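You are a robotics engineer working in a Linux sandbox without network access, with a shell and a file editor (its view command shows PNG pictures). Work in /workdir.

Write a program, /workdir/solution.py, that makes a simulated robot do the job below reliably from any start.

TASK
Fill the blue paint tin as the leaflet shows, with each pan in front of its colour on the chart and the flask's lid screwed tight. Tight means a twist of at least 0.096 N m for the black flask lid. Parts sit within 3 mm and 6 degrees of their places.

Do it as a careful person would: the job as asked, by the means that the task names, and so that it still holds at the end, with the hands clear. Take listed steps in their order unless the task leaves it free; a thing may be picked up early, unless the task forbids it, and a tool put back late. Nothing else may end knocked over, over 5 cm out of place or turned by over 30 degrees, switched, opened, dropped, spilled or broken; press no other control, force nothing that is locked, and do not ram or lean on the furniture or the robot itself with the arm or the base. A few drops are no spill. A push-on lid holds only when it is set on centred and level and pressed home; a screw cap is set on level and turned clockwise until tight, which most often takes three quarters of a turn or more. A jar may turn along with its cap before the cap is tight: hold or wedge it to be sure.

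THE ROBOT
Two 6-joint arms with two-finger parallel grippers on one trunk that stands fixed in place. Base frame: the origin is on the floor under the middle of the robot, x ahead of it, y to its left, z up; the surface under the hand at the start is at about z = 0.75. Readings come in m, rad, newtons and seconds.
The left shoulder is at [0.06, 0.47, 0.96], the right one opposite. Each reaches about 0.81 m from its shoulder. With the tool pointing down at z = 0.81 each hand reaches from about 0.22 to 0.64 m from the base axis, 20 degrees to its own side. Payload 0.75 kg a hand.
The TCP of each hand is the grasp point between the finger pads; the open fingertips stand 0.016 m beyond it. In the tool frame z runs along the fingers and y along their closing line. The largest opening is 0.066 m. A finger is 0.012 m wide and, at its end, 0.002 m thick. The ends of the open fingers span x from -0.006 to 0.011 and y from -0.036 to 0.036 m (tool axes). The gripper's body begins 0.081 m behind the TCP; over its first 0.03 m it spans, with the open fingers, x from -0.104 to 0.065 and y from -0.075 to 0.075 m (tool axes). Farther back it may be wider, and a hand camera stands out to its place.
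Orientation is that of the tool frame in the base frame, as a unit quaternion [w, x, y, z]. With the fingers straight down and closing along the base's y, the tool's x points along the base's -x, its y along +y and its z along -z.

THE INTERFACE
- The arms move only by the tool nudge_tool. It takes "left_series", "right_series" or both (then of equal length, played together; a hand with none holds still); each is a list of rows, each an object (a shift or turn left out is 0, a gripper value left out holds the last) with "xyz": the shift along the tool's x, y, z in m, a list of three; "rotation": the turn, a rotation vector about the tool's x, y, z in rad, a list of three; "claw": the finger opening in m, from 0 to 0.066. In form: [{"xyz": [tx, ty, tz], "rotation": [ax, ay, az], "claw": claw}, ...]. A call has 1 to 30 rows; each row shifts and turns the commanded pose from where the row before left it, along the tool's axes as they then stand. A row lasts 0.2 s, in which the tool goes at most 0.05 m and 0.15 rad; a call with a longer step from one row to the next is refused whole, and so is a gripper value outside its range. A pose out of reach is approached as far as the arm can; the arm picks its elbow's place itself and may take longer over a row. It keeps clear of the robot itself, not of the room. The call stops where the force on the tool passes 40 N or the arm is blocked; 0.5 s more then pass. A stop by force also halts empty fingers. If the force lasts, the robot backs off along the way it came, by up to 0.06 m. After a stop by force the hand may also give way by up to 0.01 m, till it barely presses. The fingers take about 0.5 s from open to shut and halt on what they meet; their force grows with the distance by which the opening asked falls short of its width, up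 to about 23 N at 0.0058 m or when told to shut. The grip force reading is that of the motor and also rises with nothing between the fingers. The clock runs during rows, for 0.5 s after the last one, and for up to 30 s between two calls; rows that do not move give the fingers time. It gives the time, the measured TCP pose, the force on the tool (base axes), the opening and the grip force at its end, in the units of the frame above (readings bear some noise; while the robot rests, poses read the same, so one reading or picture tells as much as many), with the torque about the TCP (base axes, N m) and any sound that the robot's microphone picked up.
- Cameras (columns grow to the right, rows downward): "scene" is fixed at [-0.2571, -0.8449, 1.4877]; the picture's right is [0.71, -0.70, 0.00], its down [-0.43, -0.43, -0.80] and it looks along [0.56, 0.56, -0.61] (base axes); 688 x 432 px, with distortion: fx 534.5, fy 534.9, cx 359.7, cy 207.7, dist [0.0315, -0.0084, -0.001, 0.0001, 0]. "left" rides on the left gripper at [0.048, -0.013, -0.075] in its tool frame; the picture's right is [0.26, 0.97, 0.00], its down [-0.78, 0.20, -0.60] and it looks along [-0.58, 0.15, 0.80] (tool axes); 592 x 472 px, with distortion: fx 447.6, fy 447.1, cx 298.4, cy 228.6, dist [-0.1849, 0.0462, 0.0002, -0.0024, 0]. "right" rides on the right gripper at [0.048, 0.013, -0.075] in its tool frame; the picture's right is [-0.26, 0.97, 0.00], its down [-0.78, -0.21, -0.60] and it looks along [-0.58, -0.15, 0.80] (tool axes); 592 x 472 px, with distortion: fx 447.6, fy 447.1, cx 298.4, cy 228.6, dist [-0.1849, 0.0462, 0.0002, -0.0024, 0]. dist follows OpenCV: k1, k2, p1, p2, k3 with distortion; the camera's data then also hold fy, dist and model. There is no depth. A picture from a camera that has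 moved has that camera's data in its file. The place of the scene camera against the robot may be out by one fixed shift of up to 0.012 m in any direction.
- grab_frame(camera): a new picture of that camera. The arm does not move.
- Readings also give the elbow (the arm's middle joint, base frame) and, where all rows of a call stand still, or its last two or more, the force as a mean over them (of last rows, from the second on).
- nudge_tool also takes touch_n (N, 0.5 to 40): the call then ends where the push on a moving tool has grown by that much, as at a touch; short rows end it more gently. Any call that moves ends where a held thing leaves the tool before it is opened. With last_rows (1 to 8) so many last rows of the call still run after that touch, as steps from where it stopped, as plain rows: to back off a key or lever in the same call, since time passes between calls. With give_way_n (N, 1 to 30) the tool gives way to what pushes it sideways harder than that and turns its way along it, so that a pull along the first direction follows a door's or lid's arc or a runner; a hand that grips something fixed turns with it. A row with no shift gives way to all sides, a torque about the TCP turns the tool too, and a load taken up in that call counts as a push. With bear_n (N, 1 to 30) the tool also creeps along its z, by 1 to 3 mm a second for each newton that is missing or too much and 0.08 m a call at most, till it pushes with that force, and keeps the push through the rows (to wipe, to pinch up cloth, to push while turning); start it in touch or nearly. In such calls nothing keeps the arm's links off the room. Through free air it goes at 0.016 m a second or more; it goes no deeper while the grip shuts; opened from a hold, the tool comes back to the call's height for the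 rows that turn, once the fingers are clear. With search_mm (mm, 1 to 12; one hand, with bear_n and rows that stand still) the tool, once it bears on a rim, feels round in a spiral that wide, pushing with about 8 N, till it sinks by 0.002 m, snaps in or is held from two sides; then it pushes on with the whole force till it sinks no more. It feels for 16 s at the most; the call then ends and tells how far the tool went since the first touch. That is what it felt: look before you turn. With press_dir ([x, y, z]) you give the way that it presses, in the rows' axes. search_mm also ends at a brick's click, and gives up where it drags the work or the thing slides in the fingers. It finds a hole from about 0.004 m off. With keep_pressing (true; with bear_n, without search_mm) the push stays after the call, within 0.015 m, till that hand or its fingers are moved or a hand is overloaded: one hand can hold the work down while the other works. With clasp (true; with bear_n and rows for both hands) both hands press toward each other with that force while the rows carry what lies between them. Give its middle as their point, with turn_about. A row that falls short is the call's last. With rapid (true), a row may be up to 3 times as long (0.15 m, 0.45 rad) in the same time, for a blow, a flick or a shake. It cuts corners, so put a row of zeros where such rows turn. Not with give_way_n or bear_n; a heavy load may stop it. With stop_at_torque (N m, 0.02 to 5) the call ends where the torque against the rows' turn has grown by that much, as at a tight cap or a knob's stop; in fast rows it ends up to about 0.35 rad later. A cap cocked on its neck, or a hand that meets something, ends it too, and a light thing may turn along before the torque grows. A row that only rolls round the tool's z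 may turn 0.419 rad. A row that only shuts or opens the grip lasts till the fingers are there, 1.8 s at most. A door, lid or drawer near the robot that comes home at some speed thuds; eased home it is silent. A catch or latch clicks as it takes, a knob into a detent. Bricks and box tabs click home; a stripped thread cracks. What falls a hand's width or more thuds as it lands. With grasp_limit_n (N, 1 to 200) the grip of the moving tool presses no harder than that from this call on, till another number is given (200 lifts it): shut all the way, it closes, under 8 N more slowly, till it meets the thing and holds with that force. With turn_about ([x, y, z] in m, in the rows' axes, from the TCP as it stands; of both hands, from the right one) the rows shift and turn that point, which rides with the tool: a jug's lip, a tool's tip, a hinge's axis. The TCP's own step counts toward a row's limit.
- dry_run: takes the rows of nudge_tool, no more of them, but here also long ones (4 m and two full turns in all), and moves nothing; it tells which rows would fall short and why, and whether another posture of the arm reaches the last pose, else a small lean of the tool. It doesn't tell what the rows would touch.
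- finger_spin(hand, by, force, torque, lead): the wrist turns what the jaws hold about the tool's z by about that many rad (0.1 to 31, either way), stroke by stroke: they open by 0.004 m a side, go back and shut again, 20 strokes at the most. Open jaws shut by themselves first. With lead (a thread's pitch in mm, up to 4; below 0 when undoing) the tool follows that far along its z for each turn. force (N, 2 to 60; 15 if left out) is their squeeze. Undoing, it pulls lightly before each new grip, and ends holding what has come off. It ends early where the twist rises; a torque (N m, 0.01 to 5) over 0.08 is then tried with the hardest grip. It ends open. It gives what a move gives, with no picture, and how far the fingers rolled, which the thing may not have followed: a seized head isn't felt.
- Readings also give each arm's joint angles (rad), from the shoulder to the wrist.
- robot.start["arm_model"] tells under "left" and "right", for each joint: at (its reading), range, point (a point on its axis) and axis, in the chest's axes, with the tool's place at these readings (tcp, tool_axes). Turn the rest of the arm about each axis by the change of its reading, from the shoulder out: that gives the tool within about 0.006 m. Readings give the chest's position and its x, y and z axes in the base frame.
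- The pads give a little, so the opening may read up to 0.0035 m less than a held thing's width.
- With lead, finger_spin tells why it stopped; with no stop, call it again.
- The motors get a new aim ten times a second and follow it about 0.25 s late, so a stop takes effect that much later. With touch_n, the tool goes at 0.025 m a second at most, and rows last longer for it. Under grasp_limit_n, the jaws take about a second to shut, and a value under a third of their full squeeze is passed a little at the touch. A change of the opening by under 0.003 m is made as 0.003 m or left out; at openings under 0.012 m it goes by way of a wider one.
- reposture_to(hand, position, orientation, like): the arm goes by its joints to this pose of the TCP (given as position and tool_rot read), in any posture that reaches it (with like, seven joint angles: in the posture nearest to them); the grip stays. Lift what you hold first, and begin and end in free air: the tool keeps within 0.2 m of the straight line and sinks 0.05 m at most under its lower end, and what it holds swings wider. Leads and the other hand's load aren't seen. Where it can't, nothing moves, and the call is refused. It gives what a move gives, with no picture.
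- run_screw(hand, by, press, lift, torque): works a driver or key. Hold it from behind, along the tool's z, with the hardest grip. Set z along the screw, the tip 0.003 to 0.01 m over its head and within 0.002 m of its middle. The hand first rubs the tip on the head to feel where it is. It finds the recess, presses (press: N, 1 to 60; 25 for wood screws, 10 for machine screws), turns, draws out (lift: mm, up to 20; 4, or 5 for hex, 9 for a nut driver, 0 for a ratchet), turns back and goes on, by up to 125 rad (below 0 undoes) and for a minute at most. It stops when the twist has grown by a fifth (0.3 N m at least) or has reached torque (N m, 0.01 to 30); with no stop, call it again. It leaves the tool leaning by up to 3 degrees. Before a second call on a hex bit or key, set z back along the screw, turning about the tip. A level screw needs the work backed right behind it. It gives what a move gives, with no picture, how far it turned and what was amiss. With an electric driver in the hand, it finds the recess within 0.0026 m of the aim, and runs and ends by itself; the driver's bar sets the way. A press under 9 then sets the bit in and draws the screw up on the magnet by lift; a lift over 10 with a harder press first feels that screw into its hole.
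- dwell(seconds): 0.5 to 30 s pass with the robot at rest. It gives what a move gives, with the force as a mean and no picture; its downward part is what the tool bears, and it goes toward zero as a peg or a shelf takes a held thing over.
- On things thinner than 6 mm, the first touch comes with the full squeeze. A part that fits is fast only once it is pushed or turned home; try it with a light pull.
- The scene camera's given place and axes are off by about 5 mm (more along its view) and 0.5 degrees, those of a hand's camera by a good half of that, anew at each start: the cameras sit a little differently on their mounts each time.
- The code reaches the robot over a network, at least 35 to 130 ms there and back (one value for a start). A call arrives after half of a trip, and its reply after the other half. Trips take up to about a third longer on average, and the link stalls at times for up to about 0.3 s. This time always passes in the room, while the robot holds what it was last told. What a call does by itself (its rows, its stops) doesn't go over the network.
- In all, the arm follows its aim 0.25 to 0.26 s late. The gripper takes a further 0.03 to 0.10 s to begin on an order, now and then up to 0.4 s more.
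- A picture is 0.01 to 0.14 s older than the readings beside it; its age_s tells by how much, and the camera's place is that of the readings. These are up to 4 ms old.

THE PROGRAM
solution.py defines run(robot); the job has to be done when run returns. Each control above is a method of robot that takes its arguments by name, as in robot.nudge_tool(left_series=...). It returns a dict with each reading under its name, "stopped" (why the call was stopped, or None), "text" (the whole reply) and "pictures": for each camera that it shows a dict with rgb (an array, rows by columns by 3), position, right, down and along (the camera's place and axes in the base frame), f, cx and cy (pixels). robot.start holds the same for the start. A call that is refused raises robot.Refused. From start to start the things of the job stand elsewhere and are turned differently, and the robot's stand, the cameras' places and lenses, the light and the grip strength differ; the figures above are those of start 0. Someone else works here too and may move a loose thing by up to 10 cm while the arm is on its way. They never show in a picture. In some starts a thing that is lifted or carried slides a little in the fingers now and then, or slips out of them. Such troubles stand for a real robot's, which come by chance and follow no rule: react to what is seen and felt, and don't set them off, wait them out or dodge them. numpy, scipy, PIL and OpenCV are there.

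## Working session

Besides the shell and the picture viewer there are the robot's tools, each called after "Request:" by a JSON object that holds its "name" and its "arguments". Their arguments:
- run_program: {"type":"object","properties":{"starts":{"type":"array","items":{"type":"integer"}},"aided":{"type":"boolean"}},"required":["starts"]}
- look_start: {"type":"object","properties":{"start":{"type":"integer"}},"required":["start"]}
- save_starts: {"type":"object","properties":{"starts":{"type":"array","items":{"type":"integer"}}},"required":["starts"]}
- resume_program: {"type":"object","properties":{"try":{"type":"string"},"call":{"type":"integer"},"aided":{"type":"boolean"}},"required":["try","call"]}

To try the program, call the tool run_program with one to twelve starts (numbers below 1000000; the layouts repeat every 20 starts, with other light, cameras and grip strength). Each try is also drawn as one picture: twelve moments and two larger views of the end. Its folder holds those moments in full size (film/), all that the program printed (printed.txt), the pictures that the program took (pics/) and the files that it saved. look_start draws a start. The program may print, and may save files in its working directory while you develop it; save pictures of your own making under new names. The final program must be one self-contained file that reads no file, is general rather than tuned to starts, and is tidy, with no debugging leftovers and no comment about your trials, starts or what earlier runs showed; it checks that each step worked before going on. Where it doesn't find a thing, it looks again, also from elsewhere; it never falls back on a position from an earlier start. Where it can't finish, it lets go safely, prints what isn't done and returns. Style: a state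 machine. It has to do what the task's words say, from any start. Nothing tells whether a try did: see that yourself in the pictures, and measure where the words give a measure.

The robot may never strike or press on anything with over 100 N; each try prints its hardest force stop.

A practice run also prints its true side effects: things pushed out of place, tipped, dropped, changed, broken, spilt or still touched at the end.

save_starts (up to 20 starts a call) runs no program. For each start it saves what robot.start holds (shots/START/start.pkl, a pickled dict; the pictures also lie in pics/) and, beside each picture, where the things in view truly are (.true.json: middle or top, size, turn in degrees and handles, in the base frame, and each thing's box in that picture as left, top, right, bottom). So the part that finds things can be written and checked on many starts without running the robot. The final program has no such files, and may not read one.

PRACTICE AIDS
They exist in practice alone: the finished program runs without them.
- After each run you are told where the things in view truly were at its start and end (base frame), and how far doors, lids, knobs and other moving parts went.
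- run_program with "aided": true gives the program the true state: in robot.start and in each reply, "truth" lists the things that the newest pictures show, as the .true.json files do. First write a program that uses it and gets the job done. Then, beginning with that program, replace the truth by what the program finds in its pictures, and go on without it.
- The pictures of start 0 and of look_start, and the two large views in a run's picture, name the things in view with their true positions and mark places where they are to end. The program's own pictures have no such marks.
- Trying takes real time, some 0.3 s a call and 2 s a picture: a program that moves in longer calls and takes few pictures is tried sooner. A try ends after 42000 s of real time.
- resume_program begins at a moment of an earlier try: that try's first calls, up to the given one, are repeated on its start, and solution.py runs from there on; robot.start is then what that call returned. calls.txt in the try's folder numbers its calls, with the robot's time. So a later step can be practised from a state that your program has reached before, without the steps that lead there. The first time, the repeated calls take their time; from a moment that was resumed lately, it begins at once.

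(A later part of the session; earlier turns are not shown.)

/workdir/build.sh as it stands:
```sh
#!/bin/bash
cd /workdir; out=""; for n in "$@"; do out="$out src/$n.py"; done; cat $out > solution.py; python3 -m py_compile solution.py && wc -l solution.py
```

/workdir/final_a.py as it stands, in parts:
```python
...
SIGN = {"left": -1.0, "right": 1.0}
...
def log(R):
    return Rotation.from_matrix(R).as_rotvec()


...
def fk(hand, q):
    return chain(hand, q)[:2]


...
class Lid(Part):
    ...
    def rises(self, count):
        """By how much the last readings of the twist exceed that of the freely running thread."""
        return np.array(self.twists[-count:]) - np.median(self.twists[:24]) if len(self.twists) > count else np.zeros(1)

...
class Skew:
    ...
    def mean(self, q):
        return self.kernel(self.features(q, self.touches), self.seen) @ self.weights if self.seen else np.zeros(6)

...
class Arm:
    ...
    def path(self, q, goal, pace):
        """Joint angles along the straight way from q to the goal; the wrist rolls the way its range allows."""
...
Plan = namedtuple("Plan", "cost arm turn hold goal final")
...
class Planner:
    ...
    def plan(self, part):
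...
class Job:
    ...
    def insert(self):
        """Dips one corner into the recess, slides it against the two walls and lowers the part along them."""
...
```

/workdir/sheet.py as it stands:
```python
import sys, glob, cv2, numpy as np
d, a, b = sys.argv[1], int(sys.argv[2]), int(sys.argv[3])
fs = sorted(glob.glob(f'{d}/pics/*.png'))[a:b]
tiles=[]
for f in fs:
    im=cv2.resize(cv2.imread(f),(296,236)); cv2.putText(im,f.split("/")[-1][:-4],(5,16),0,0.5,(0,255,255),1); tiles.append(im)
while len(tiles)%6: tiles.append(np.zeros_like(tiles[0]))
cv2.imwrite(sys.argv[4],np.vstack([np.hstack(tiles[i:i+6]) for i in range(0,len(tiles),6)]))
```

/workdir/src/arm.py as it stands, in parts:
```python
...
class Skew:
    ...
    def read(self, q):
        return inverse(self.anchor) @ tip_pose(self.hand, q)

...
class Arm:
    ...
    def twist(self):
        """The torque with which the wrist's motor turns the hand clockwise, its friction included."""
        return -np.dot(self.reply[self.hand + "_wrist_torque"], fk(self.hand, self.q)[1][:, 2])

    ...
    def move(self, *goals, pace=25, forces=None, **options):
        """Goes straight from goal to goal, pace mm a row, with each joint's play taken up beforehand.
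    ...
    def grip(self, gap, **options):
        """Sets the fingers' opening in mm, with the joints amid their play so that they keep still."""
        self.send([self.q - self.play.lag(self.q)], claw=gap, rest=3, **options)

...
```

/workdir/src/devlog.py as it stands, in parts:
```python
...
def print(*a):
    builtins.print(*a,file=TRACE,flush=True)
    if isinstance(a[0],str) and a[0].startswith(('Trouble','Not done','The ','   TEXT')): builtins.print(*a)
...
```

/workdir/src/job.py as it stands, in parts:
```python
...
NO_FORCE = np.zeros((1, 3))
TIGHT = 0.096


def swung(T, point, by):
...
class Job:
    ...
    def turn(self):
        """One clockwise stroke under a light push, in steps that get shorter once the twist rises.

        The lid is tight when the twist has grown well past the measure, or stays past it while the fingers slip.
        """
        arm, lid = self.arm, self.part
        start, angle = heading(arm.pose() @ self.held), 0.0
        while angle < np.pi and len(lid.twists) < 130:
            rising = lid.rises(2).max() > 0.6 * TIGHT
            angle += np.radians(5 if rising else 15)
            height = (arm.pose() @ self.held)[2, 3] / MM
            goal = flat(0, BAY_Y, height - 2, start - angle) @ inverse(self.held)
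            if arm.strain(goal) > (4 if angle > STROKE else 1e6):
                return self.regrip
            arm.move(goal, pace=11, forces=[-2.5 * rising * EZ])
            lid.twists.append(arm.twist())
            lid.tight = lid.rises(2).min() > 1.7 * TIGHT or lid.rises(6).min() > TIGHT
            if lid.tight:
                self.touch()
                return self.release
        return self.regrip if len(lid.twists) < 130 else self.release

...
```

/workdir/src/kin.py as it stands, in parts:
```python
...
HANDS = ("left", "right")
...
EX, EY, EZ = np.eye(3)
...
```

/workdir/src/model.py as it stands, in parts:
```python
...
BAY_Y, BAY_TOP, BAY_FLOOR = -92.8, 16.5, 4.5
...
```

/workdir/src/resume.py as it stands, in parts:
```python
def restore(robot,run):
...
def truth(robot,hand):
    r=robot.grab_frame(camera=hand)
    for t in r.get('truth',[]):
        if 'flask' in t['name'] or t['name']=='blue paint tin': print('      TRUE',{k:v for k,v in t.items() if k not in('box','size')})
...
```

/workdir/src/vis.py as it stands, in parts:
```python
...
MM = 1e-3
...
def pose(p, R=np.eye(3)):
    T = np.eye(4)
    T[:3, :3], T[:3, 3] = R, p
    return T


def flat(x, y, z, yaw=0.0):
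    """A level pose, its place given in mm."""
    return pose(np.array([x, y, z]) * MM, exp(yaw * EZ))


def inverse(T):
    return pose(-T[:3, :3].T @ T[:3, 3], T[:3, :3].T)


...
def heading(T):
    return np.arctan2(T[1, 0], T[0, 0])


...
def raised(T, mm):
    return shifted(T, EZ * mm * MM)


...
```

```bash
cd /workdir && cat > t29.py <<'EOF'
import pickle, glob, numpy as np, importlib.util
spec = importlib.util.spec_from_file_location("S", "final_a.py"); S = importlib.util.module_from_spec(spec); spec.loader.exec_module(S)
np.set_printoptions(precision=0, suppress=True, linewidth=220)
def seq(d):
    L = pickle.load(open(d + '/log.pkl', 'rb')); out = []
    for e in L:
        if 'aims' in e and e['k'].get('claw') is None and e.get('forces') is not None and len(e['forces']) == 1 and isinstance(e['forces'], list):
            h = e['h']; R = S.fk(h, e['q'])[1]
            tw = -np.dot(e['r'][h + '_wrist_torque'], R[:, 2])
            out.append((tw, S.SIGN[h] * (e['q'][5] - e['aims'][-1][5]), S.SIGN[h] * (e['q'][5] - e['q0'][5]), e['forces'][0][2], e['pose'][2, 3], e['r'][h + '_finger_gap']))
    return np.array(out)
if __name__ == "__main__":
    for d in ['runs/028_start41', 'runs/028_start47']:
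        a = seq(d); print(d)
        print('tw ', a[:, 0] * 100); print('lag', a[:, 1] * 1000); print('step', np.degrees(a[:, 2]))
        print(np.corrcoef(a[:-8, 0], a[:-8, 1])[0, 1])
    L = pickle.load(open('runs/028_start41/log.pkl', 'rb'))
    print([e for e in L if 'aims' in e][-20]['r']['text'])
EOF
python3 t29.py
python3 - <<'EOF'
import sys; sys.path.insert(0,'/workdir')
from t29 import *
for d in sorted(glob.glob('/workdir/runs/02[2348]_start*')):
    try: a = seq(d)
    except Exception as e: continue
    if len(a) < 10: continue
    tw = a[:, 0]; free = tw[:-10]
    print(d[-11:], len(tw), 'med %.3f mean %.3f sd %.3f' % (np.median(tw[:24]), free.mean(), free.std()), (tw[-12:] - free.mean()) * 100, (a[-12:, 1] - a[:-10, 1].mean()) * 1000)
EOF
```

```text
runs/028_start41
tw  [15. 14. 14. 22. 25.  9. 22. 10. 14. 23.  8.  9. 10. 23. 16. 22. 15. 23. 13. 11. 10. 12. 11. 10. 12. 17. 14. 22. 12. 16. 12. 13. 25. 25. 15. 10. 19. 25. 22. 20. 21. 25. 20. 19. 11. 20. 20.  7.  9. 22.  9. 23. 13. 25.
  7. 23. 16. 26. 22. 18.  6. 11. 20. 21. 20. 16. 24. 14. 17. 21. 26. 23. 11.  9. 18. 28. 22.  9. 23. 12. 25. 13. 18. 35. 25. 30. 33. 34.]
lag [ -8.  -6.  -4. -13. -14.   1. -17.  -8. -10. -21. -11.  -3. -13.  -9.  -7. -14. -11. -11.  -6.  -2.  -9.  -7.  -9.  -9. -13. -11. -12. -11. -10.  -6. -10.  -5. -13. -15.  -6.  -5. -12. -10.  -6.  -4.  -8. -10. -12.
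 -13.  -4. -19. -19.  -9.  -9. -12.  -1. -15.  -7. -20.  -9. -18.  -8. -17. -17. -13. -10. -10.  -6. -15. -17. -10. -10.  -6. -10. -13. -13. -16.  -7. -10. -15. -17. -18.  -8. -17. -11. -20. -14. -10. -21. -13. -11.
 -13. -17.]
step [15. 15. 15. 14.  5.  6.  4.  6.  5. 14.  6.  5. 15. 15.  5.  5.  5.  5.  5.  5. 15. 15. 15. 15. 15. 15. 15. 15.  5.  5. 15. 15. 14.  4.  5.  5. 14. 15.  5.  5.  5.  5.  5.  5.  6. 14. 15.  6.  5. 15.  6.  4.  6.  4.
  6.  5.  6.  4.  5.  4.  5. 15. 15.  4.  5.  5.  5.  5.  5. 15.  5.  5.  6.  5. 15. 15.  5.  6.  4.  5.  5.  5.  5. 14.  5.  5.  5.  5.]
-0.6057994835601588
runs/028_start47
tw  [15. 11. 15. 12. 14. 14. 11. 16. 14. 13.  9. 11.  6.  9. 14. 14. 14. 15. 13. 17. 14. 10. 10. 11. 13. 17. 16. 18. 13. 14. 15.  6. 17. 17.  9. 11.  8. 11. 16. 12. 13. 10. 13. 15. 16. 12. 20. 21. 22. 25. 26. 42. 36.]
lag [ -9.  -6. -11. -11.  -9.  -5. -12.  -7.  -6.  -9.  -5.  -5.  -4. -14.  -8.  -8.  -6. -11.  -7.  -6.  -6.  -9. -14. -12.  -8.  -6.  -9.  -5.  -9.  -8.  -9.  -5.  -6. -11.  -0. -16.  -8.  -7.  -9. -10. -15.  -8.  -8.
  -6.  -8. -12. -12. -11. -18. -20. -16. -16. -13.]
step [16. 16. 15. 16. 15. 15. 14. 15. 15. 14. 16. 16. 16. 15. 16. 16. 15. 15. 15. 15. 15. 14. 15. 16. 16. 16. 16. 16. 15. 15. 15. 15. 14. 14. 16. 15. 16. 16. 16. 16. 15. 15. 15. 15. 14. 14. 15.  5.  5.  5.  6.  5.  5.]
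-0.020260158792268897
t: 638.6
left_position: [0.2922, 0.405, 1.0993]
left_tool_rot: [0.018, -0.019, 0.999, -0.041]
left_ft_force: [4.8, -1.7, 3.6]
left_wrist_torque: [0.09, -0.04, 0.11]
left_finger_gap: 0.042
left_grip_force: 0.0
left_joint angles: [0.215, -0.419, 0.0, 1.855, 0.072, 1.651, 0.258]
left_elbow: [-0.006, 0.4841, 1.2579]
right_position: [0.2568, -0.146, 0.8098]
right_tool_rot: [-0.013, 0.597, 0.802, -0.008]
right_ft_force: [1.7, 3.4, 9.1]
right_wrist_torque: [0.03, 0.05, 0.09]
right_finger_gap: 0.0269
right_grip_force: 22.8
right_joint angles: [1.011, 0.375, 0.0, 1.962, 0.037, 0.819, 2.264]
right_elbow: [0.1479, -0.33, 1.2169]
right joints allow a turn about the tool's z of: [0.698, -5.236]
chest position: [-0.0003, -0.0001, 0.9601]
chest axes: [[1.0, 0.0, 0.0001], [0.0, 1.0, 0.0], [-0.0001, 0.0, 1.0]]
022_start12 61 med 0.131 mean 0.143 sd 0.041 [ 2.  4. -3. -6. -2.  7. 18.  7. 17. 14. 22. 22.] [ -1.  -4.   2.   0.  -3.  -6.  -5.  -3.  -6.  -3.  -9. -12.]
022_start13 58 med 0.129 mean 0.132 sd 0.041 [-2. -3. -4. -4. -6. -0. -6.  3. 13. 15. 34. 26.] [  0.  -1.  -3.  -1.   2.   2.  -2.  -3.  -4.  -9. -14.  -9.]
022_start14 55 med 0.155 mean 0.164 sd 0.034 [ 6.  2.  5. -3. -1.  3.  1. -0.  2. 10. 19. 20.] [ -7.  -1.  -1.  -1.  -2.  -1.  -1.   5.   2. -11.  -7.  -4.]
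022_start15 70 med 0.121 mean 0.139 sd 0.048 [ 4. -0. -4. -6. -9.  4.  3. -3. 10. 11. 22. 17.] [ -0.  -2.   1.  -2.   5.  -4.   3.   1.  -4.  -2. -13. -10.]
022_start17 58 med 0.109 mean 0.116 sd 0.037 [-4. -2. -6.  3. -6. -5. -5. -1.  4. 14. 20. 26.] [  2.   2.  -1.  -0.   3.   3.   4.  -4.  -0.  -7.  -8. -11.]
022_start18 52 med 0.095 mean 0.097 sd 0.026 [-2.  1. -3.  2.  4.  6.  2. -3.  0. 11. 16. 19.] [-3. -0.  6. -2.  1.  1.  2. -4. -2. -4. -4.  3.]
023_start16 73 med 0.089 mean 0.116 sd 0.049 [-4. -8. -6.  3.  8.  7. 11.  1.  4. 11. 14. 16.] [-5. -1.  3.  0.  1. -6. -7. -6.  2. -2. -1. -7.]
023_start18 57 med 0.088 mean 0.098 sd 0.040 [ 5. -5.  0. -0. -6. -5. -1. -4. 10. 18. 22. 17.] [ 4.  4.  2.  7.  7.  4. -5.  3.  1. -9. -5. -4.]
023_start19 64 med 0.120 mean 0.137 sd 0.058 [-4. -6. -3.  6. -1. -3.  5. -1. -2.  4. 16. 23.] [ -0.   4.  -0.  -7.   0.   2.  -5.  -3.  -9.  -4. -10.  -5.]
023_start21 66 med 0.164 mean 0.167 sd 0.047 [-2.  3. -5.  8. -3. 12.  7. 18.  9.  9. 18. 29.] [-7. -4.  1. -6.  5. -1. -3. -9. -2. -4. -8. -6.]
023_start22 57 med 0.155 mean 0.150 sd 0.031 [-1.  0. -3.  3.  8.  8.  6. 10. 16. 14. 29. 17.] [ 2.  4.  4. -1. -4. -4. -2. -8. -5. -1. -7. -8.]
023_start23 72 med 0.134 mean 0.157 sd 0.051 [-1. -4.  3.  5.  7. -5. 10. 10. 15. 14. 15. 21.] [ -5.  -5.  -7.  -6.  -3.   3.  -4. -11.  -3.  -9.  -6.  -8.]
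023_start24 63 med 0.043 mean 0.064 sd 0.034 [-1.  5.  4.  5. -1.  5.  2.  3.  9. 14. 17. 20.] [-5.  4. -7. -3.  3. -4.  2. -2. -1. -1.  1. -8.]
023_start25 52 med 0.091 mean 0.085 sd 0.026 [ 2.  4. -3. -3.  3.  0.  7.  9. 13. 15. 19. 27.] [ -9.   0.  -2.  -3.  -2.   5.  -4.  -1.  -4.  -6. -16. -12.]
024_start20 52 med 0.127 mean 0.125 sd 0.029 [ 1.  3.  5. -3. -3.  1.  1.  9.  9. 15. 37. 27.] [ 4.  0. -4. -3. -4. -3.  3. -4. -9. -9. -8. -9.]
024_start22 52 med 0.155 mean 0.143 sd 0.033 [-3.  3.  6.  1. -0.  2.  7. 13. 17. 16. 20. 19.] [ 3. -2. -5. -2. -3. -3. -5. -8. -5. -4. -7. -7.]
024_start26 50 med 0.155 mean 0.154 sd 0.024 [-1. -1.  1. -4.  1. -5.  5.  2.  9. 11. 17. 21.] [ -4.   5.  -4.   4.   3.   2.   1.   3.  -5.  -2.  -8. -10.]
024_start27 54 med 0.112 mean 0.124 sd 0.033 [-4.  3. -1.  2.  0.  3.  3.  4. 10. 15. 25. 32.] [ -0.  -3.  -3.   1.   4.   2.  -3.  -1. -10.  -3. -13. -13.]
024_start28 62 med 0.082 mean 0.098 sd 0.038 [-3.  4. -1.  1.  3.  6.  3. -3. -4.  1. 16. 16.] [-0. -3.  6.  3. -6. -3. -2.  6.  3.  5. -2.  5.]
024_start29 54 med 0.162 mean 0.162 sd 0.033 [ 1. -1.  3. -7. -1. -1. -5. 14. 14. 15. 16. 23.] [-2. -4. -8.  2. -1. -5. -2. -3. -2. -9. -6. -3.]
024_start30 70 med 0.134 mean 0.154 sd 0.050 [-5. -5.  5.  7.  1.  2. 15.  9.  3. 14. 23. 32.] [-2. -0. -4. -5. -4.  7. -4.  0.  1. -6. -8. -7.]
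024_start31 53 med 0.125 mean 0.130 sd 0.026 [-2. -0. -1. -1.  2. -3. -4. 10. 11. 16. 42. 39.] [ -3.   3.   1.   4.   0.  -3.  -5.  -5.  -2.  -9. -15. -13.]
024_start32 57 med 0.148 mean 0.155 sd 0.046 [-7. -9.  4. -8. -1. -1. -2. 19. 13.  8. 21. 24.] [  1.  -2.  -1.  -0.  -5.  -1.   3. -10.  -8.  -0. -10. -15.]
024_start33 51 med 0.125 mean 0.124 sd 0.034 [-7.  0. -2. -2.  1.  3. -3. -2.  1. 14. 18. 22.] [-0.  2.  5.  2. -6. -4.  2.  5. -4. -2. -4. -6.]
024_start34 68 med 0.156 mean 0.176 sd 0.048 [ -3. -11.   4.  -2.   2.  -5.  -7.  -2.  12.  11.  16.  28.] [  2.   3.  -0.   5.  -2.  -0.   0.   2. -12.  -8.  -2. -10.]
024_start35 60 med 0.126 mean 0.145 sd 0.041 [ 3.  5. -5. -0.  2. -5.  3.  1. 10. 11. 34. 32.] [ -5.  -5.   2.   4.  -2.   1.   4.  -2.  -1.  -2. -11.  -3.]
028_start41 88 med 0.142 mean 0.169 sd 0.058 [ 5. -8.  6. -5.  8. -4.  1. 18.  9. 13. 17. 17.] [ -8.   3.  -7.  -1.  -9.  -4.   0. -10.  -3.  -1.  -3.  -6.]
028_start47 53 med 0.135 mean 0.127 sd 0.029 [-3.  0.  2.  3. -1.  7.  8.  9. 13. 13. 29. 23.] [  0.   1.   2.   0.  -4.  -4.  -2. -10. -12.  -8.  -7.  -4.]
```

```bash
cd /workdir && cat src/expcap.py src/resume.py src/only.py src/exp10.py; tail -12 runs/028_start41/calls.txt; tail -12 runs/028_start47/calls.txt; grep -l -i 'crack' runs/*/printed.txt; for f in $(ls runs/0[01]*/printed.txt); do grep -H -i 'twist' $f | tail -2 | cut -c1-220; done | tail -30
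```

```text
def cap(self):
    arm,part=self.arm,self.part
    goal=self.plan.goal
    arm.settle(raised(goal,Flask.MOUTH-25+3)@inverse(self.held),0.9,pace=8)
    self.see_held()
    arm.settle(raised(goal,Flask.MOUTH-25+2)@inverse(self.held),0.9,pace=8)
    self.see_held()
    arm.move(raised(goal,1)@inverse(self.held),pace=2,forces=NO_FORCE)
    self.see_held()
    return None
Job.cap=cap

def restore(robot,run):
    s=pickle.load(open('/workdir/runs/'+run+'/state.pkl','rb'))
    job=Job.__new__(Job);job.robot=robot;job.arms=[];job.board=np.eye(4)
    for h,d in zip(HANDS,s['arms']):
        a=Arm.__new__(Arm);a.robot,a.hand,a.side=robot,h,-SIGN[h];a.skew=Skew(h);a.play=Play(h)
        a.skew.__dict__.update(d['skew']);a.play.__dict__.update(d['play']);a.command,a.mount,a.parked=d['command'],d['mount'],d['parked']
        a.take(robot.start);job.arms.append(a)
    job.parts=[]
    for n,d in s['parts']:
        p=globals()[n].__new__(globals()[n]);p.__dict__.update(d);job.parts.append(p)
    job.held=s['held'];job.plan=Plan(**s['plan']);job.arm=job.arms[HANDS.index(job.plan.arm)];job.plan=job.plan._replace(arm=job.arm)
    job.part=next((p for p in job.parts if not p.done),None)
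    return job
def truth(robot,hand):
    r=robot.grab_frame(camera=hand)
    for t in r.get('truth',[]):
        if 'flask' in t['name'] or t['name']=='blue paint tin': print('      TRUE',{k:v for k,v in t.items() if k not in('box','size')})
def catch_up(job,run):
    for e in pickle.load(open('/workdir/runs/'+run+'/log.pkl','rb')):
        if 'aims' in e:
            a=job.arms[HANDS.index(e['h'])];a.command=pose(*fk(a.hand,e['aims'][-1]));a.play.state=e['play']
            if 'E' in e: a.command=e['E']@a.command

_choose=Job.choose
def choose(self):
    self.parts.sort(key=lambda p:not isinstance(p,(Flask,Lid)))
    if self.parts[1].done: return self.finish
    return _choose(self)
Job.choose=choose

def run(robot):
    arm=Arm(robot,'right')
    def go(p,R):
        q0=arm.q;T0=pose(*fk('right',q0));d=difference(pose(np.array(p),R),T0)
        aims=[]
        for i in range(1,13):
            T=shifted(T0,d*i/12);q=ik('right',T[:3,3],T[:3,:3]);aims.append(q-arm.play.lag(q))
        arm.send(aims,claw=66)
    go([0.28,-0.4,1.08],facing())
    go([0.27,-0.64,1.0],facing(0,0.2))
    for p,t in (([0.30,-0.66,0.88],0.0),([0.32,-0.66,0.84],0.0),([0.335,-0.67,0.82],0.1),([0.335,-0.68,0.81],0.1)):
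        go(p,facing(0,t));robot.grab_frame(camera='right')
401 658.0 s nudge_tool
402 659.1 s nudge_tool
403 660.4 s nudge_tool
404 661.6 s nudge_tool
405 663.0 s nudge_tool
406 664.2 s nudge_tool
407 664.3 s grab_frame
408 668.9 s nudge_tool
409 671.7 s nudge_tool
410 674.6 s nudge_tool
411 674.7 s grab_frame
412 680.3 s nudge_tool
337 543.4 s nudge_tool
338 544.6 s nudge_tool
339 545.8 s nudge_tool
340 547.0 s nudge_tool
341 548.3 s nudge_tool
342 549.5 s nudge_tool
343 549.6 s grab_frame
344 554.9 s nudge_tool
345 556.9 s nudge_tool
346 559.7 s nudge_tool
347 559.8 s grab_frame
348 564.5 s nudge_tool
runs/016_start1/printed.txt:     twists [22. 14. 18. 14.  6. 11.  9. 11. 14. 12.  6. 16. 24. 22.] 46 [   0.2  -90.    28.9   -0.1    0.7 -179.8]
runs/016_start1/printed.txt:     twists [22. 21. 11. 12. 13. 14. 12. 10. 11. 11. 19. 22. 41. 37.] 59 [  -0.2  -91.5   26.4   -0.1    0.4 -174.4]
runs/016_start2/printed.txt:     twists [15. 15. 11. 11. 15. 12. 16. 13. 20. 16. 15. 16. 18. 11.] 38 [  0.8 -91.8  29.9  -0.   -0.5 170.3]
runs/016_start2/printed.txt:     twists [11. 12. 17. 18. 16. 18. 11. 17. 17. 19. 27. 30. 54. 51.] 52 [   0.6  -91.4   27.8    0.4    0.5 -179.2]
runs/016_start4/printed.txt:     twists [ 2.  4.  4.  4.  6.  2.  2.  8.  8.  6.  6.  7.  5. 12.] 46 [  0.3 -91.6  34.2   0.4   0.2 -90.1]
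runs/016_start4/printed.txt:     twists [ 2.  2.  8.  8.  6.  6.  7.  5. 12. -1. 10. 11. 28. 37.] 51 [  0.7 -91.3  34.1   0.2  -0.5 -79.1]
runs/017_start0/printed.txt:     twists [ 7. 10. 19.  9. 10.  5.  6. 15. 13.  8.  8.  8.  9. 14.] 42 [  0.7 -91.4  30.2  -0.3  -0.3 170.2]
runs/017_start0/printed.txt:     twists [ 9. 14.  5. 12.  9. 10.  7.  9. 11. 10. 17. 26. 34. 27.] 54 [   0.4  -91.7   30.3    0.2    0.2 -149.7]
runs/017_start10/printed.txt:     twists [14. 13. 19. 17.  9. 20. 19. 21. 18.  7.  6. 10.  9. 20.] 53 [  0.8 -90.7  30.5  -0.1  -0.5 170.1]
runs/017_start10/printed.txt:     twists [10. 10. 10. 14. 21. 16. 13. 11. 13. 22. 31. 27. 41. 33.] 69 [   0.6  -90.7   31.1    0.2    0.2 -159.8]
runs/017_start3/printed.txt:     twists [24. 26. 25. 21. 15. 18. 18. 19. 14. 14. 30. 28. 40. 30.] 70 [  0.8 -90.7  29.6  -0.3  -0.5 175.9]
runs/017_start3/printed.txt:     twists [25. 21. 15. 18. 18. 19. 14. 14. 30. 28. 40. 30. 37. 30.] 72 [  0.  -92.   31.9   0.1  -0.2  -9. ]
runs/017_start5/printed.txt:     twists [ 8. 11.  8.  9. 15. 11. 10. 10.  7.  8.  7. 11.  9. 10.] 45 [  0.2 -91.9  32.6  -0.1   0.3 -89.8]
runs/017_start5/printed.txt:     twists [15. 11. 10. 10.  7.  8.  7. 11.  9. 10. 10. 15. 28. 28.] 49 [ -0.1 -91.8  32.6  -0.   -0.2 -65. ]
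runs/017_start9/printed.txt:     twists [11. 16. 24. 17. 28. 23. 21. 23. 21. 16. 14. 20. 15. 19.] 46 [ -0.1 -91.1  29.8  -0.3  -0.5 170.4]
runs/017_start9/printed.txt:     twists [15. 19. 14. 14. 16. 12. 10. 15. 14. 12. 15. 21. 36. 40.] 58 [  -0.3  -90.6   30.4    0.3    0.5 -159.3]
```

```bash
cd /workdir && cat > src/exp12.py <<'EOF'


import builtins
def run(robot):
    MODE, RUN = open('/workdir/mode.txt').read().split()
    job = restore(robot, RUN)
    L = pickle.load(open('/workdir/runs/' + RUN + '/log.pkl', 'rb'))
    e = [e for e in L if 'aims' in e and isinstance(e.get('forces'), list) and len(e['forces']) == 1][-1]
    arm = job.arms[HANDS.index(e['h'])]
    builtins.print('q match', np.abs(arm.q - e['q']).max())
    arm.command = pose(*fk(arm.hand, e['aims'][-1])); arm.play.state = e['play']
    held = inverse(arm.pose()) @ flat(0, BAY_Y, 31, 0)
    def steps(angles, push):
        out = []
        for a in angles:
            height = (arm.pose() @ held)[2, 3] / MM
            goal = flat(0, BAY_Y, height - (2 if push else 0), np.radians(a)) @ inverse(held)
            arm.move(goal, pace=11, forces=[-push * EZ])
            out.append((arm.twist() * 100, np.degrees(heading(arm.pose() @ held))))
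        builtins.print(np.array(out).T)
    if MODE == 'on':
        steps(-5 * np.arange(1, 15), 2.5)
    else:
        arm.grip(40); robot.dwell(seconds=10); arm.grip(0)
        steps(4 * np.arange(1, 26), 0)
    arm.grip(40)
    arm.move(raised(arm.pose(), 40))
    truth(robot, arm.hand)
EOF
./build.sh kin vis model arm find plan job devlog resume exp12; echo "on 028_start41" > mode.txt
```

```text
1819 solution.py
```

Request:
{"name": "resume_program", "arguments": {"try": "028_start41", "call": 404}}

```text
start 41: the program crashed; ended at 662 s after 0 calls; force stops 0; side effects: flask lid is still touched; picture: runs/029_start41/film.png
truly, at the start (base frame, m): yellow paint pan middle [0.233, -0.275, 0.762], turned -85.0 degrees; orange paint pan middle [0.293, 0.115, 0.762], turned -97.0 degrees; red paint pan middle [0.293, -0.215, 0.762], turned -87.0 degrees; purple paint pan middle [0.233, 0.175, 0.762], turned -90.0 degrees; blue paint pan middle [0.233, -0.215, 0.762], turned -94.0 degrees; teal paint pan middle [0.312, 0.188, 0.762], turned -56.0 degrees; green paint pan middle [0.233, 0.115, 0.762], turned -92.0 degrees; brown paint pan middle [0.293, -0.275, 0.762], turned -84.0 degrees; red travel brush middle [0.367, 0.158, 0.77], turned -34.0 degrees; square water flask middle [0.367, -0.225, 0.774], turned -90.0 degrees; black flask lid middle [0.385, -0.292, 0.763], turned -76.0 degrees; paint tin lid middle [0.356, -0.05, 0.762], turned to 180.0 degrees (shut 0.0, open 180.0); paint parts board middle [0.305, -0.05, 0.761], turned -90.0 degrees; blue paint tin middle [0.252, -0.05, 0.769], turned -90.0 degrees; eraser middle [0.5, -0.325, 0.756], turned -65.0 degrees; paint rag middle [0.533, 0.022, 0.759], its own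 corners [[0.612, 0.078, 0.754], [0.626, -0.006, 0.753], [0.474, -0.073, 0.753], [0.449, 0.091, 0.754]], 80% lying open
truly, at the end (base frame, m): yellow paint pan middle [0.267, 0.053, 0.779], turned -90.0 degrees; orange paint pan middle [0.268, 0.031, 0.779], turned -89.0 degrees; red paint pan middle [0.268, 0.008, 0.779], turned -89.0 degrees; purple paint pan middle [0.268, -0.015, 0.779], turned 91.0 degrees; blue paint pan middle [0.268, -0.037, 0.779], turned -89.0 degrees; teal paint pan middle [0.268, -0.06, 0.779], turned -89.0 degrees; green paint pan middle [0.269, -0.083, 0.779], turned 91.0 degrees; brown paint pan middle [0.269, -0.105, 0.779], turned -89.0 degrees; red travel brush middle [0.228, -0.017, 0.78], turned 121.0 degrees; square water flask middle [0.254, -0.14, 0.778], turned -1.0 degrees; black flask lid middle [0.254, -0.14, 0.794], turned -107.0 degrees; blue paint tin middle [0.253, -0.047, 0.769], turned -89.0 degrees; paint parts board middle [0.306, -0.049, 0.761], turned -90.0 degrees; paint tin lid middle [0.357, -0.046, 0.762], turned to 180.0 degrees (shut 0.0, open 180.0); watercolour block middle [0.54, -0.165, 0.754], turned -90.0 degrees; eraser middle [0.5, -0.325, 0.756], turned -65.0 degrees
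truly, parts that move: paint tin lid turns from 0 (shut) to 180 (open) degrees: 180 at the start, 180 to 180 on the way, 180 at the end
Traceback (most recent call last):
  File "solution.py", line 1797, in run
    job = restore(robot, RUN)
  File "solution.py", line 1780, in restore
    job.held=s['held'];job.plan=Plan(**s['plan']);job.arm=job.arms[HANDS.index(job.plan.arm)];job.plan=job.plan._replace(arm=job.arm)
                                ~~~~^^^^^^^^^^^^^
TypeError: <run_path>.Plan() argument after ** must be a mapping, not NoneType
```

```bash
cd /workdir && python3 - <<'EOF'
s=open('src/resume.py').read()
s=s.replace("""    job.held=s['held'];job.plan=Plan(**s['plan']);job.arm=job.arms[HANDS.index(job.plan.arm)];job.plan=job.plan._replace(arm=job.arm)
""","""    job.held=s['held'];job.plan=None;job.arm=job.arms[0]
    if s['plan']:
        job.plan=Plan(**s['plan']);job.arm=job.arms[HANDS.index(job.plan.arm)];job.plan=job.plan._replace(arm=job.arm)
""")
open('src/resume.py','w').write(s)
EOF
./build.sh kin vis model arm find plan job devlog resume exp12; echo "on 028_start41" > mode.txt; ls final_a.py
```

```text
1821 solution.py
final_a.py
```

Request:
{"name": "resume_program", "arguments": {"try": "028_start41", "call": 404}}

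```text
start 41: the program ran to its end; ended at 682 s after 17 calls; force stops 0; side effects: none; picture: runs/030_start41/film.png
truly, at the start (base frame, m): yellow paint pan middle [0.233, -0.275, 0.762], turned -85.0 degrees; orange paint pan middle [0.293, 0.115, 0.762], turned -97.0 degrees; red paint pan middle [0.293, -0.215, 0.762], turned -87.0 degrees; purple paint pan middle [0.233, 0.175, 0.762], turned -90.0 degrees; blue paint pan middle [0.233, -0.215, 0.762], turned -94.0 degrees; teal paint pan middle [0.312, 0.188, 0.762], turned -56.0 degrees; green paint pan middle [0.233, 0.115, 0.762], turned -92.0 degrees; brown paint pan middle [0.293, -0.275, 0.762], turned -84.0 degrees; red travel brush middle [0.367, 0.158, 0.77], turned -34.0 degrees; square water flask middle [0.367, -0.225, 0.774], turned -90.0 degrees; black flask lid middle [0.385, -0.292, 0.763], turned -76.0 degrees; paint tin lid middle [0.356, -0.05, 0.762], turned to 180.0 degrees (shut 0.0, open 180.0); paint parts board middle [0.305, -0.05, 0.761], turned -90.0 degrees; blue paint tin middle [0.252, -0.05, 0.769], turned -90.0 degrees; eraser middle [0.5, -0.325, 0.756], turned -65.0 degrees; paint rag middle [0.533, 0.022, 0.759], its own corners [[0.612, 0.078, 0.754], [0.626, -0.006, 0.753], [0.474, -0.073, 0.753], [0.449, 0.091, 0.754]], 80% lying open
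truly, at the end (base frame, m): yellow paint pan middle [0.268, 0.053, 0.779], turned -90.0 degrees; orange paint pan middle [0.268, 0.031, 0.779], turned -89.0 degrees; red paint pan middle [0.268, 0.008, 0.779], turned -90.0 degrees; purple paint pan middle [0.268, -0.014, 0.779], turned 90.0 degrees; blue paint pan middle [0.268, -0.037, 0.779], turned -90.0 degrees; teal paint pan middle [0.268, -0.059, 0.779], turned -90.0 degrees; green paint pan middle [0.268, -0.082, 0.779], turned 90.0 degrees; brown paint pan middle [0.269, -0.105, 0.779], turned -90.0 degrees; red travel brush middle [0.228, -0.016, 0.78], turned -178.0 degrees; square water flask middle [0.254, -0.14, 0.778], turned 0.0 degrees; black flask lid middle [0.254, -0.14, 0.794], turned -106.0 degrees; blue paint tin middle [0.253, -0.047, 0.769], turned -90.0 degrees; paint parts board middle [0.306, -0.049, 0.761], turned -90.0 degrees; paint tin lid middle [0.357, -0.046, 0.762], turned to 180.0 degrees (shut 0.0, open 180.0); watercolour block middle [0.54, -0.165, 0.754], turned -90.0 degrees; eraser middle [0.5, -0.325, 0.756], turned -65.0 degrees
truly, parts that move: paint tin lid turns from 0 (shut) to 180 (open) degrees: 180 at the start, 180 to 180 on the way, 180 at the end
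q match 0.0004991532977103308
[[ 30.6  33.5  40.3  36.8  36.2  55.1  52.8  33.1  29.9  30.7  32.6  50.1  58.6  62.8]
 [ -4.3  -9.2 -14.1 -19.5 -23.9 -28.8 -34.1 -39.5 -44.6 -49.5 -54.2 -59.  -63.5 -68.5]]
```

```bash
cd /workdir && python3 - <<'EOF'
import pickle, numpy as np
for r in ['023_start16','024_start28','022_start18','023_start19','024_start22']:
    L=pickle.load(open(f'runs/{r}/log.pkl','rb'))
    e=[e for e in L if 'aims' in e and isinstance(e.get('forces'),list) and len(e['forces'])==1][-1]
    t=e['r']['t']
    c=[l.split() for l in open(f'runs/{r}/calls.txt')]
    print(r,t,[x for x in c if abs(float(x[1])-t)<0.5])
EOF
echo "on 023_start16" > mode.txt; sed -i 's/np.arange(1, 15), 2.5/np.arange(1, 11), 2.5/; s/^    if MODE == .on.:/    truth(robot, arm.hand)\n    if MODE == "on":/' src/exp12.py; ./build.sh kin vis model arm find plan job devlog resume exp12
```

```text
023_start16 629.2 [['391', '629.2', 's', 'nudge_tool']]
024_start28 587.5 [['361', '587.5', 's', 'nudge_tool']]
022_start18 759.8 [['444', '759.8', 's', 'nudge_tool']]
023_start19 595.3 [['360', '595.3', 's', 'nudge_tool']]
024_start22 542.9 [['320', '542.9', 's', 'nudge_tool']]
1822 solution.py
```

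Request:
{"name": "resume_program", "arguments": {"try": "023_start16", "call": 391, "aided": true}}

```text
start 16: the program ran to its end; ended at 644 s after 14 calls; force stops 0; side effects: none; picture: runs/031_start16/film.png
truly, at the start (base frame, m): yellow paint pan middle [0.233, -0.275, 0.762], turned -85.0 degrees; orange paint pan middle [0.293, 0.115, 0.762], turned -97.0 degrees; red paint pan middle [0.293, -0.215, 0.762], turned -87.0 degrees; purple paint pan middle [0.237, 0.182, 0.762], turned 90.0 degrees; blue paint pan middle [0.233, -0.215, 0.762], turned -94.0 degrees; teal paint pan middle [0.293, 0.175, 0.762], turned -82.0 degrees; green paint pan middle [0.233, 0.115, 0.762], turned -92.0 degrees; brown paint pan middle [0.293, -0.275, 0.762], turned -84.0 degrees; red travel brush middle [0.367, 0.158, 0.77], turned -33.0 degrees; square water flask middle [0.367, -0.225, 0.774], turned -90.0 degrees; black flask lid middle [0.367, -0.295, 0.763], turned -90.0 degrees; paint tin lid middle [0.356, -0.05, 0.762], turned to 180.0 degrees (shut 0.0, open 180.0); paint parts board middle [0.305, -0.05, 0.761], turned -90.0 degrees; blue paint tin middle [0.252, -0.05, 0.769], turned -90.0 degrees; paint rag middle [0.533, 0.022, 0.759], its own corners [[0.612, 0.078, 0.754], [0.626, -0.006, 0.753], [0.474, -0.073, 0.753], [0.449, 0.091, 0.754]], 80% lying open; paint tin leaflet middle [0.332, -0.604, 0.883], turned -93.0 degrees
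truly, at the end (base frame, m): yellow paint pan middle [0.268, 0.052, 0.779], turned 90.0 degrees; orange paint pan middle [0.268, 0.029, 0.779], turned -90.0 degrees; red paint pan middle [0.268, 0.007, 0.779], turned -90.0 degrees; purple paint pan middle [0.268, -0.016, 0.779], turned 90.0 degrees; blue paint pan middle [0.268, -0.038, 0.779], turned 90.0 degrees; teal paint pan middle [0.268, -0.061, 0.779], turned -90.0 degrees; green paint pan middle [0.268, -0.084, 0.779], turned 90.0 degrees; brown paint pan middle [0.268, -0.106, 0.779], turned -90.0 degrees; red travel brush middle [0.228, -0.018, 0.781], turned 0.0 degrees; square water flask middle [0.253, -0.141, 0.778], turned -91.0 degrees; black flask lid middle [0.253, -0.141, 0.794], turned -121.0 degrees; blue paint tin middle [0.253, -0.048, 0.769], turned -90.0 degrees; paint parts board middle [0.305, -0.05, 0.761], turned -90.0 degrees; paint tin lid middle [0.357, -0.048, 0.762], turned to 180.0 degrees (shut 0.0, open 180.0); watercolour block middle [0.54, -0.165, 0.754], turned -90.0 degrees; eraser middle [0.5, -0.325, 0.756], turned -65.0 degrees
truly, parts that move: paint tin lid turns from 0 (shut) to 180 (open) degrees: 180 at the start, 180 to 180 on the way, 180 at the end
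q match 0.0002960388733446173
[[ 26.   30.   38.   46.   39.2  40.2  36.1  32.9  38.   50.2]
 [ -4.2  -9.  -13.9 -19.1 -23.7 -28.9 -34.2 -39.1 -44.1 -49. ]]
```

```bash
cd /workdir && grep TRUE runs/031_start16/trace.txt; echo "on 024_start28" > mode.txt
```

```text
      TRUE {'name': 'square water flask', 'centre': [0.254, -0.141, 0.778], 'yaw': -91.0, 'tilt': 0, 'foot_top_z': [0.76, 0.797]}
      TRUE {'name': 'black flask lid', 'centre': [0.254, -0.141, 0.794], 'yaw': -120.0, 'tilt': 0, 'foot_top_z': [0.787, 0.801]}
      TRUE {'name': 'blue paint tin', 'centre': [0.253, -0.048, 0.769], 'yaw': -90.0, 'tilt': 0, 'foot_top_z': [0.756, 0.782]}
      TRUE {'name': 'square water flask', 'centre': [0.253, -0.141, 0.778], 'yaw': -91.0, 'tilt': 0, 'foot_top_z': [0.76, 0.797]}
      TRUE {'name': 'black flask lid', 'centre': [0.253, -0.141, 0.794], 'yaw': -121.0, 'tilt': 0, 'foot_top_z': [0.787, 0.801]}
      TRUE {'name': 'blue paint tin', 'centre': [0.253, -0.048, 0.769], 'yaw': -90.0, 'tilt': 0, 'foot_top_z': [0.756, 0.782]}
```

Request:
{"name": "resume_program", "arguments": {"try": "024_start28", "call": 361, "aided": true}}

```text
start 28: the program ran to its end; ended at 602 s after 14 calls; force stops 0; side effects: none; picture: runs/032_start28/film.png
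truly, at the start (base frame, m): yellow paint pan middle [0.233, -0.175, 0.762], turned -85.0 degrees; orange paint pan middle [0.299, 0.206, 0.762], turned 120.0 degrees; red paint pan middle [0.31, -0.106, 0.762], turned -86.0 degrees; purple paint pan middle [0.233, 0.275, 0.762], turned -90.0 degrees; blue paint pan middle [0.233, -0.115, 0.762], turned -94.0 degrees; teal paint pan middle [0.293, 0.275, 0.762], turned -82.0 degrees; green paint pan middle [0.233, 0.215, 0.762], turned -92.0 degrees; brown paint pan middle [0.293, -0.175, 0.762], turned -84.0 degrees; red travel brush middle [0.367, 0.258, 0.77], turned -34.0 degrees; square water flask middle [0.367, -0.125, 0.774], turned -90.0 degrees; black flask lid middle [0.381, -0.183, 0.763], turned -62.0 degrees; paint tin lid middle [0.356, 0.05, 0.762], turned to 180.0 degrees (shut 0.0, open 180.0); blue paint tin middle [0.252, 0.05, 0.769], turned -90.0 degrees; paint parts board middle [0.305, 0.05, 0.761], turned -90.0 degrees; paint rag middle [0.533, 0.122, 0.759], its own corners [[0.612, 0.178, 0.754], [0.626, 0.094, 0.753], [0.474, 0.027, 0.753], [0.449, 0.191, 0.754]], 80% lying open; eraser middle [0.5, -0.225, 0.756], turned -65.0 degrees
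truly, at the end (base frame, m): yellow paint pan middle [0.266, 0.15, 0.779], turned -90.0 degrees; orange paint pan middle [0.266, 0.127, 0.779], turned 90.0 degrees; red paint pan middle [0.266, 0.105, 0.779], turned -89.0 degrees; purple paint pan middle [0.267, 0.082, 0.779], turned 91.0 degrees; blue paint pan middle [0.267, 0.06, 0.779], turned 91.0 degrees; teal paint pan middle [0.267, 0.037, 0.779], turned -90.0 degrees; green paint pan middle [0.267, 0.015, 0.779], turned 90.0 degrees; brown paint pan middle [0.267, -0.008, 0.779], turned -89.0 degrees; red travel brush middle [0.227, 0.079, 0.78], turned -177.0 degrees; square water flask middle [0.252, -0.043, 0.778], turned -91.0 degrees; black flask lid middle [0.252, -0.043, 0.794], turned -92.0 degrees; blue paint tin middle [0.252, 0.05, 0.769], turned -90.0 degrees; paint parts board middle [0.305, 0.05, 0.761], turned -90.0 degrees; paint tin lid middle [0.356, 0.051, 0.762], turned to 180.0 degrees (shut 0.0, open 180.0); watercolour block middle [0.54, -0.065, 0.754], turned -90.0 degrees; eraser middle [0.5, -0.225, 0.756], turned -65.0 degrees
truly, parts that move: paint tin lid turns from 0 (shut) to 180 (open) degrees: 180 at the start, 180 to 180 on the way, 180 at the end
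q match 0.000398871127065048
[[ 45.6  39.7  25.1  42.4  63.7  50.5  45.6  42.2  23.7  43.7]
 [ -4.2  -9.2 -14.5 -19.3 -23.6 -28.9 -34.1 -39.5 -44.6 -49. ]]
```

```bash
cd /workdir && grep TRUE runs/032_start28/trace.txt
```

```text
      TRUE {'name': 'square water flask', 'centre': [0.253, -0.043, 0.778], 'yaw': -91.0, 'tilt': 0, 'foot_top_z': [0.76, 0.797]}
      TRUE {'name': 'black flask lid', 'centre': [0.253, -0.043, 0.794], 'yaw': -90.0, 'tilt': 0, 'foot_top_z': [0.787, 0.801]}
      TRUE {'name': 'blue paint tin', 'centre': [0.252, 0.05, 0.769], 'yaw': -89.0, 'tilt': 0, 'foot_top_z': [0.756, 0.782]}
      TRUE {'name': 'square water flask', 'centre': [0.252, -0.043, 0.778], 'yaw': -91.0, 'tilt': 0, 'foot_top_z': [0.76, 0.797]}
      TRUE {'name': 'black flask lid', 'centre': [0.252, -0.043, 0.794], 'yaw': -92.0, 'tilt': 0, 'foot_top_z': [0.787, 0.801]}
      TRUE {'name': 'blue paint tin', 'centre': [0.252, 0.05, 0.769], 'yaw': -90.0, 'tilt': 0, 'foot_top_z': [0.756, 0.782]}
```

```bash
cd /workdir && python3 - <<'EOF'
def sub(path, old, new):
    s = open(path).read()
    assert s.count(old) == 1, (path, old, s.count(old))
    open(path, "w").write(s.replace(old, new))
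sub("src/job.py", "TIGHT = 0.096\n", "TIGHT = 0.096\nMOST_STEPS = 200\n")
sub("src/job.py", "while angle < np.pi and len(lid.twists) < 130:", "while angle < np.pi and len(lid.twists) < MOST_STEPS:")
sub("src/job.py", "return self.regrip if len(lid.twists) < 130 else self.release", "return self.regrip if len(lid.twists) < MOST_STEPS else self.release")
sub("src/job.py", "lid.tight = lid.rises(2).min() > 1.7 * TIGHT or lid.rises(6).min() > TIGHT",
    "lid.tight = lid.rises(4).mean() > 2 * TIGHT or lid.rises(12).mean() > 1.4 * TIGHT")
sub("src/job.py", "The lid is tight when the twist has grown well past the measure, or stays past it while the fingers slip.",
    "The lid is tight when the twist has grown to twice the measure, or stays past it while the fingers slip.")
EOF
./build.sh kin vis model arm find plan job && cp solution.py final_b.py && diff final_a.py final_b.py
python3 - <<'EOF'
import sys; sys.path.insert(0,'/workdir')
import os; os.chdir('/workdir')
from t29 import *
m4=[];m12=[]
for d in sorted(glob.glob('runs/02[2348]_start*')):
    try: tw = seq(d)[:,0]
    except Exception: continue
    if len(tw) < 30: continue
    free = tw[:-8]
    m4.append(max(free[k-4:k].mean()-np.median(free[:min(k,24)]) for k in range(5,len(free)+1)))
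    m12.append(max(free[k-12:k].mean()-np.median(free[:min(k,24)]) for k in range(13,len(free)+1)))
print(len(m4),'largest free-running means: of 4 %.3f (limit 0.192), of 12 %.3f (limit 0.134)'%(max(m4),max(m12)))
EOF
python3 sheet.py runs/027_start41 47 74 /tmp/s41.png
```

```text
1702 solution.py
1263a1264
> MOST_STEPS = 200
1593c1594
<         The lid is tight when the twist has grown well past the measure, or stays past it while the fingers slip.
---
>         The lid is tight when the twist has grown to twice the measure, or stays past it while the fingers slip.
1597c1598
<         while angle < np.pi and len(lid.twists) < 130:
---
>         while angle < np.pi and len(lid.twists) < MOST_STEPS:
1606c1607
<             lid.tight = lid.rises(2).min() > 1.7 * TIGHT or lid.rises(6).min() > TIGHT
---
>             lid.tight = lid.rises(4).mean() > 2 * TIGHT or lid.rises(12).mean() > 1.4 * TIGHT
1610c1611
<         return self.regrip if len(lid.twists) < 130 else self.release
---
>         return self.regrip if len(lid.twists) < MOST_STEPS else self.release
28 largest free-running means: of 4 0.096 (limit 0.192), of 12 0.075 (limit 0.134)
```

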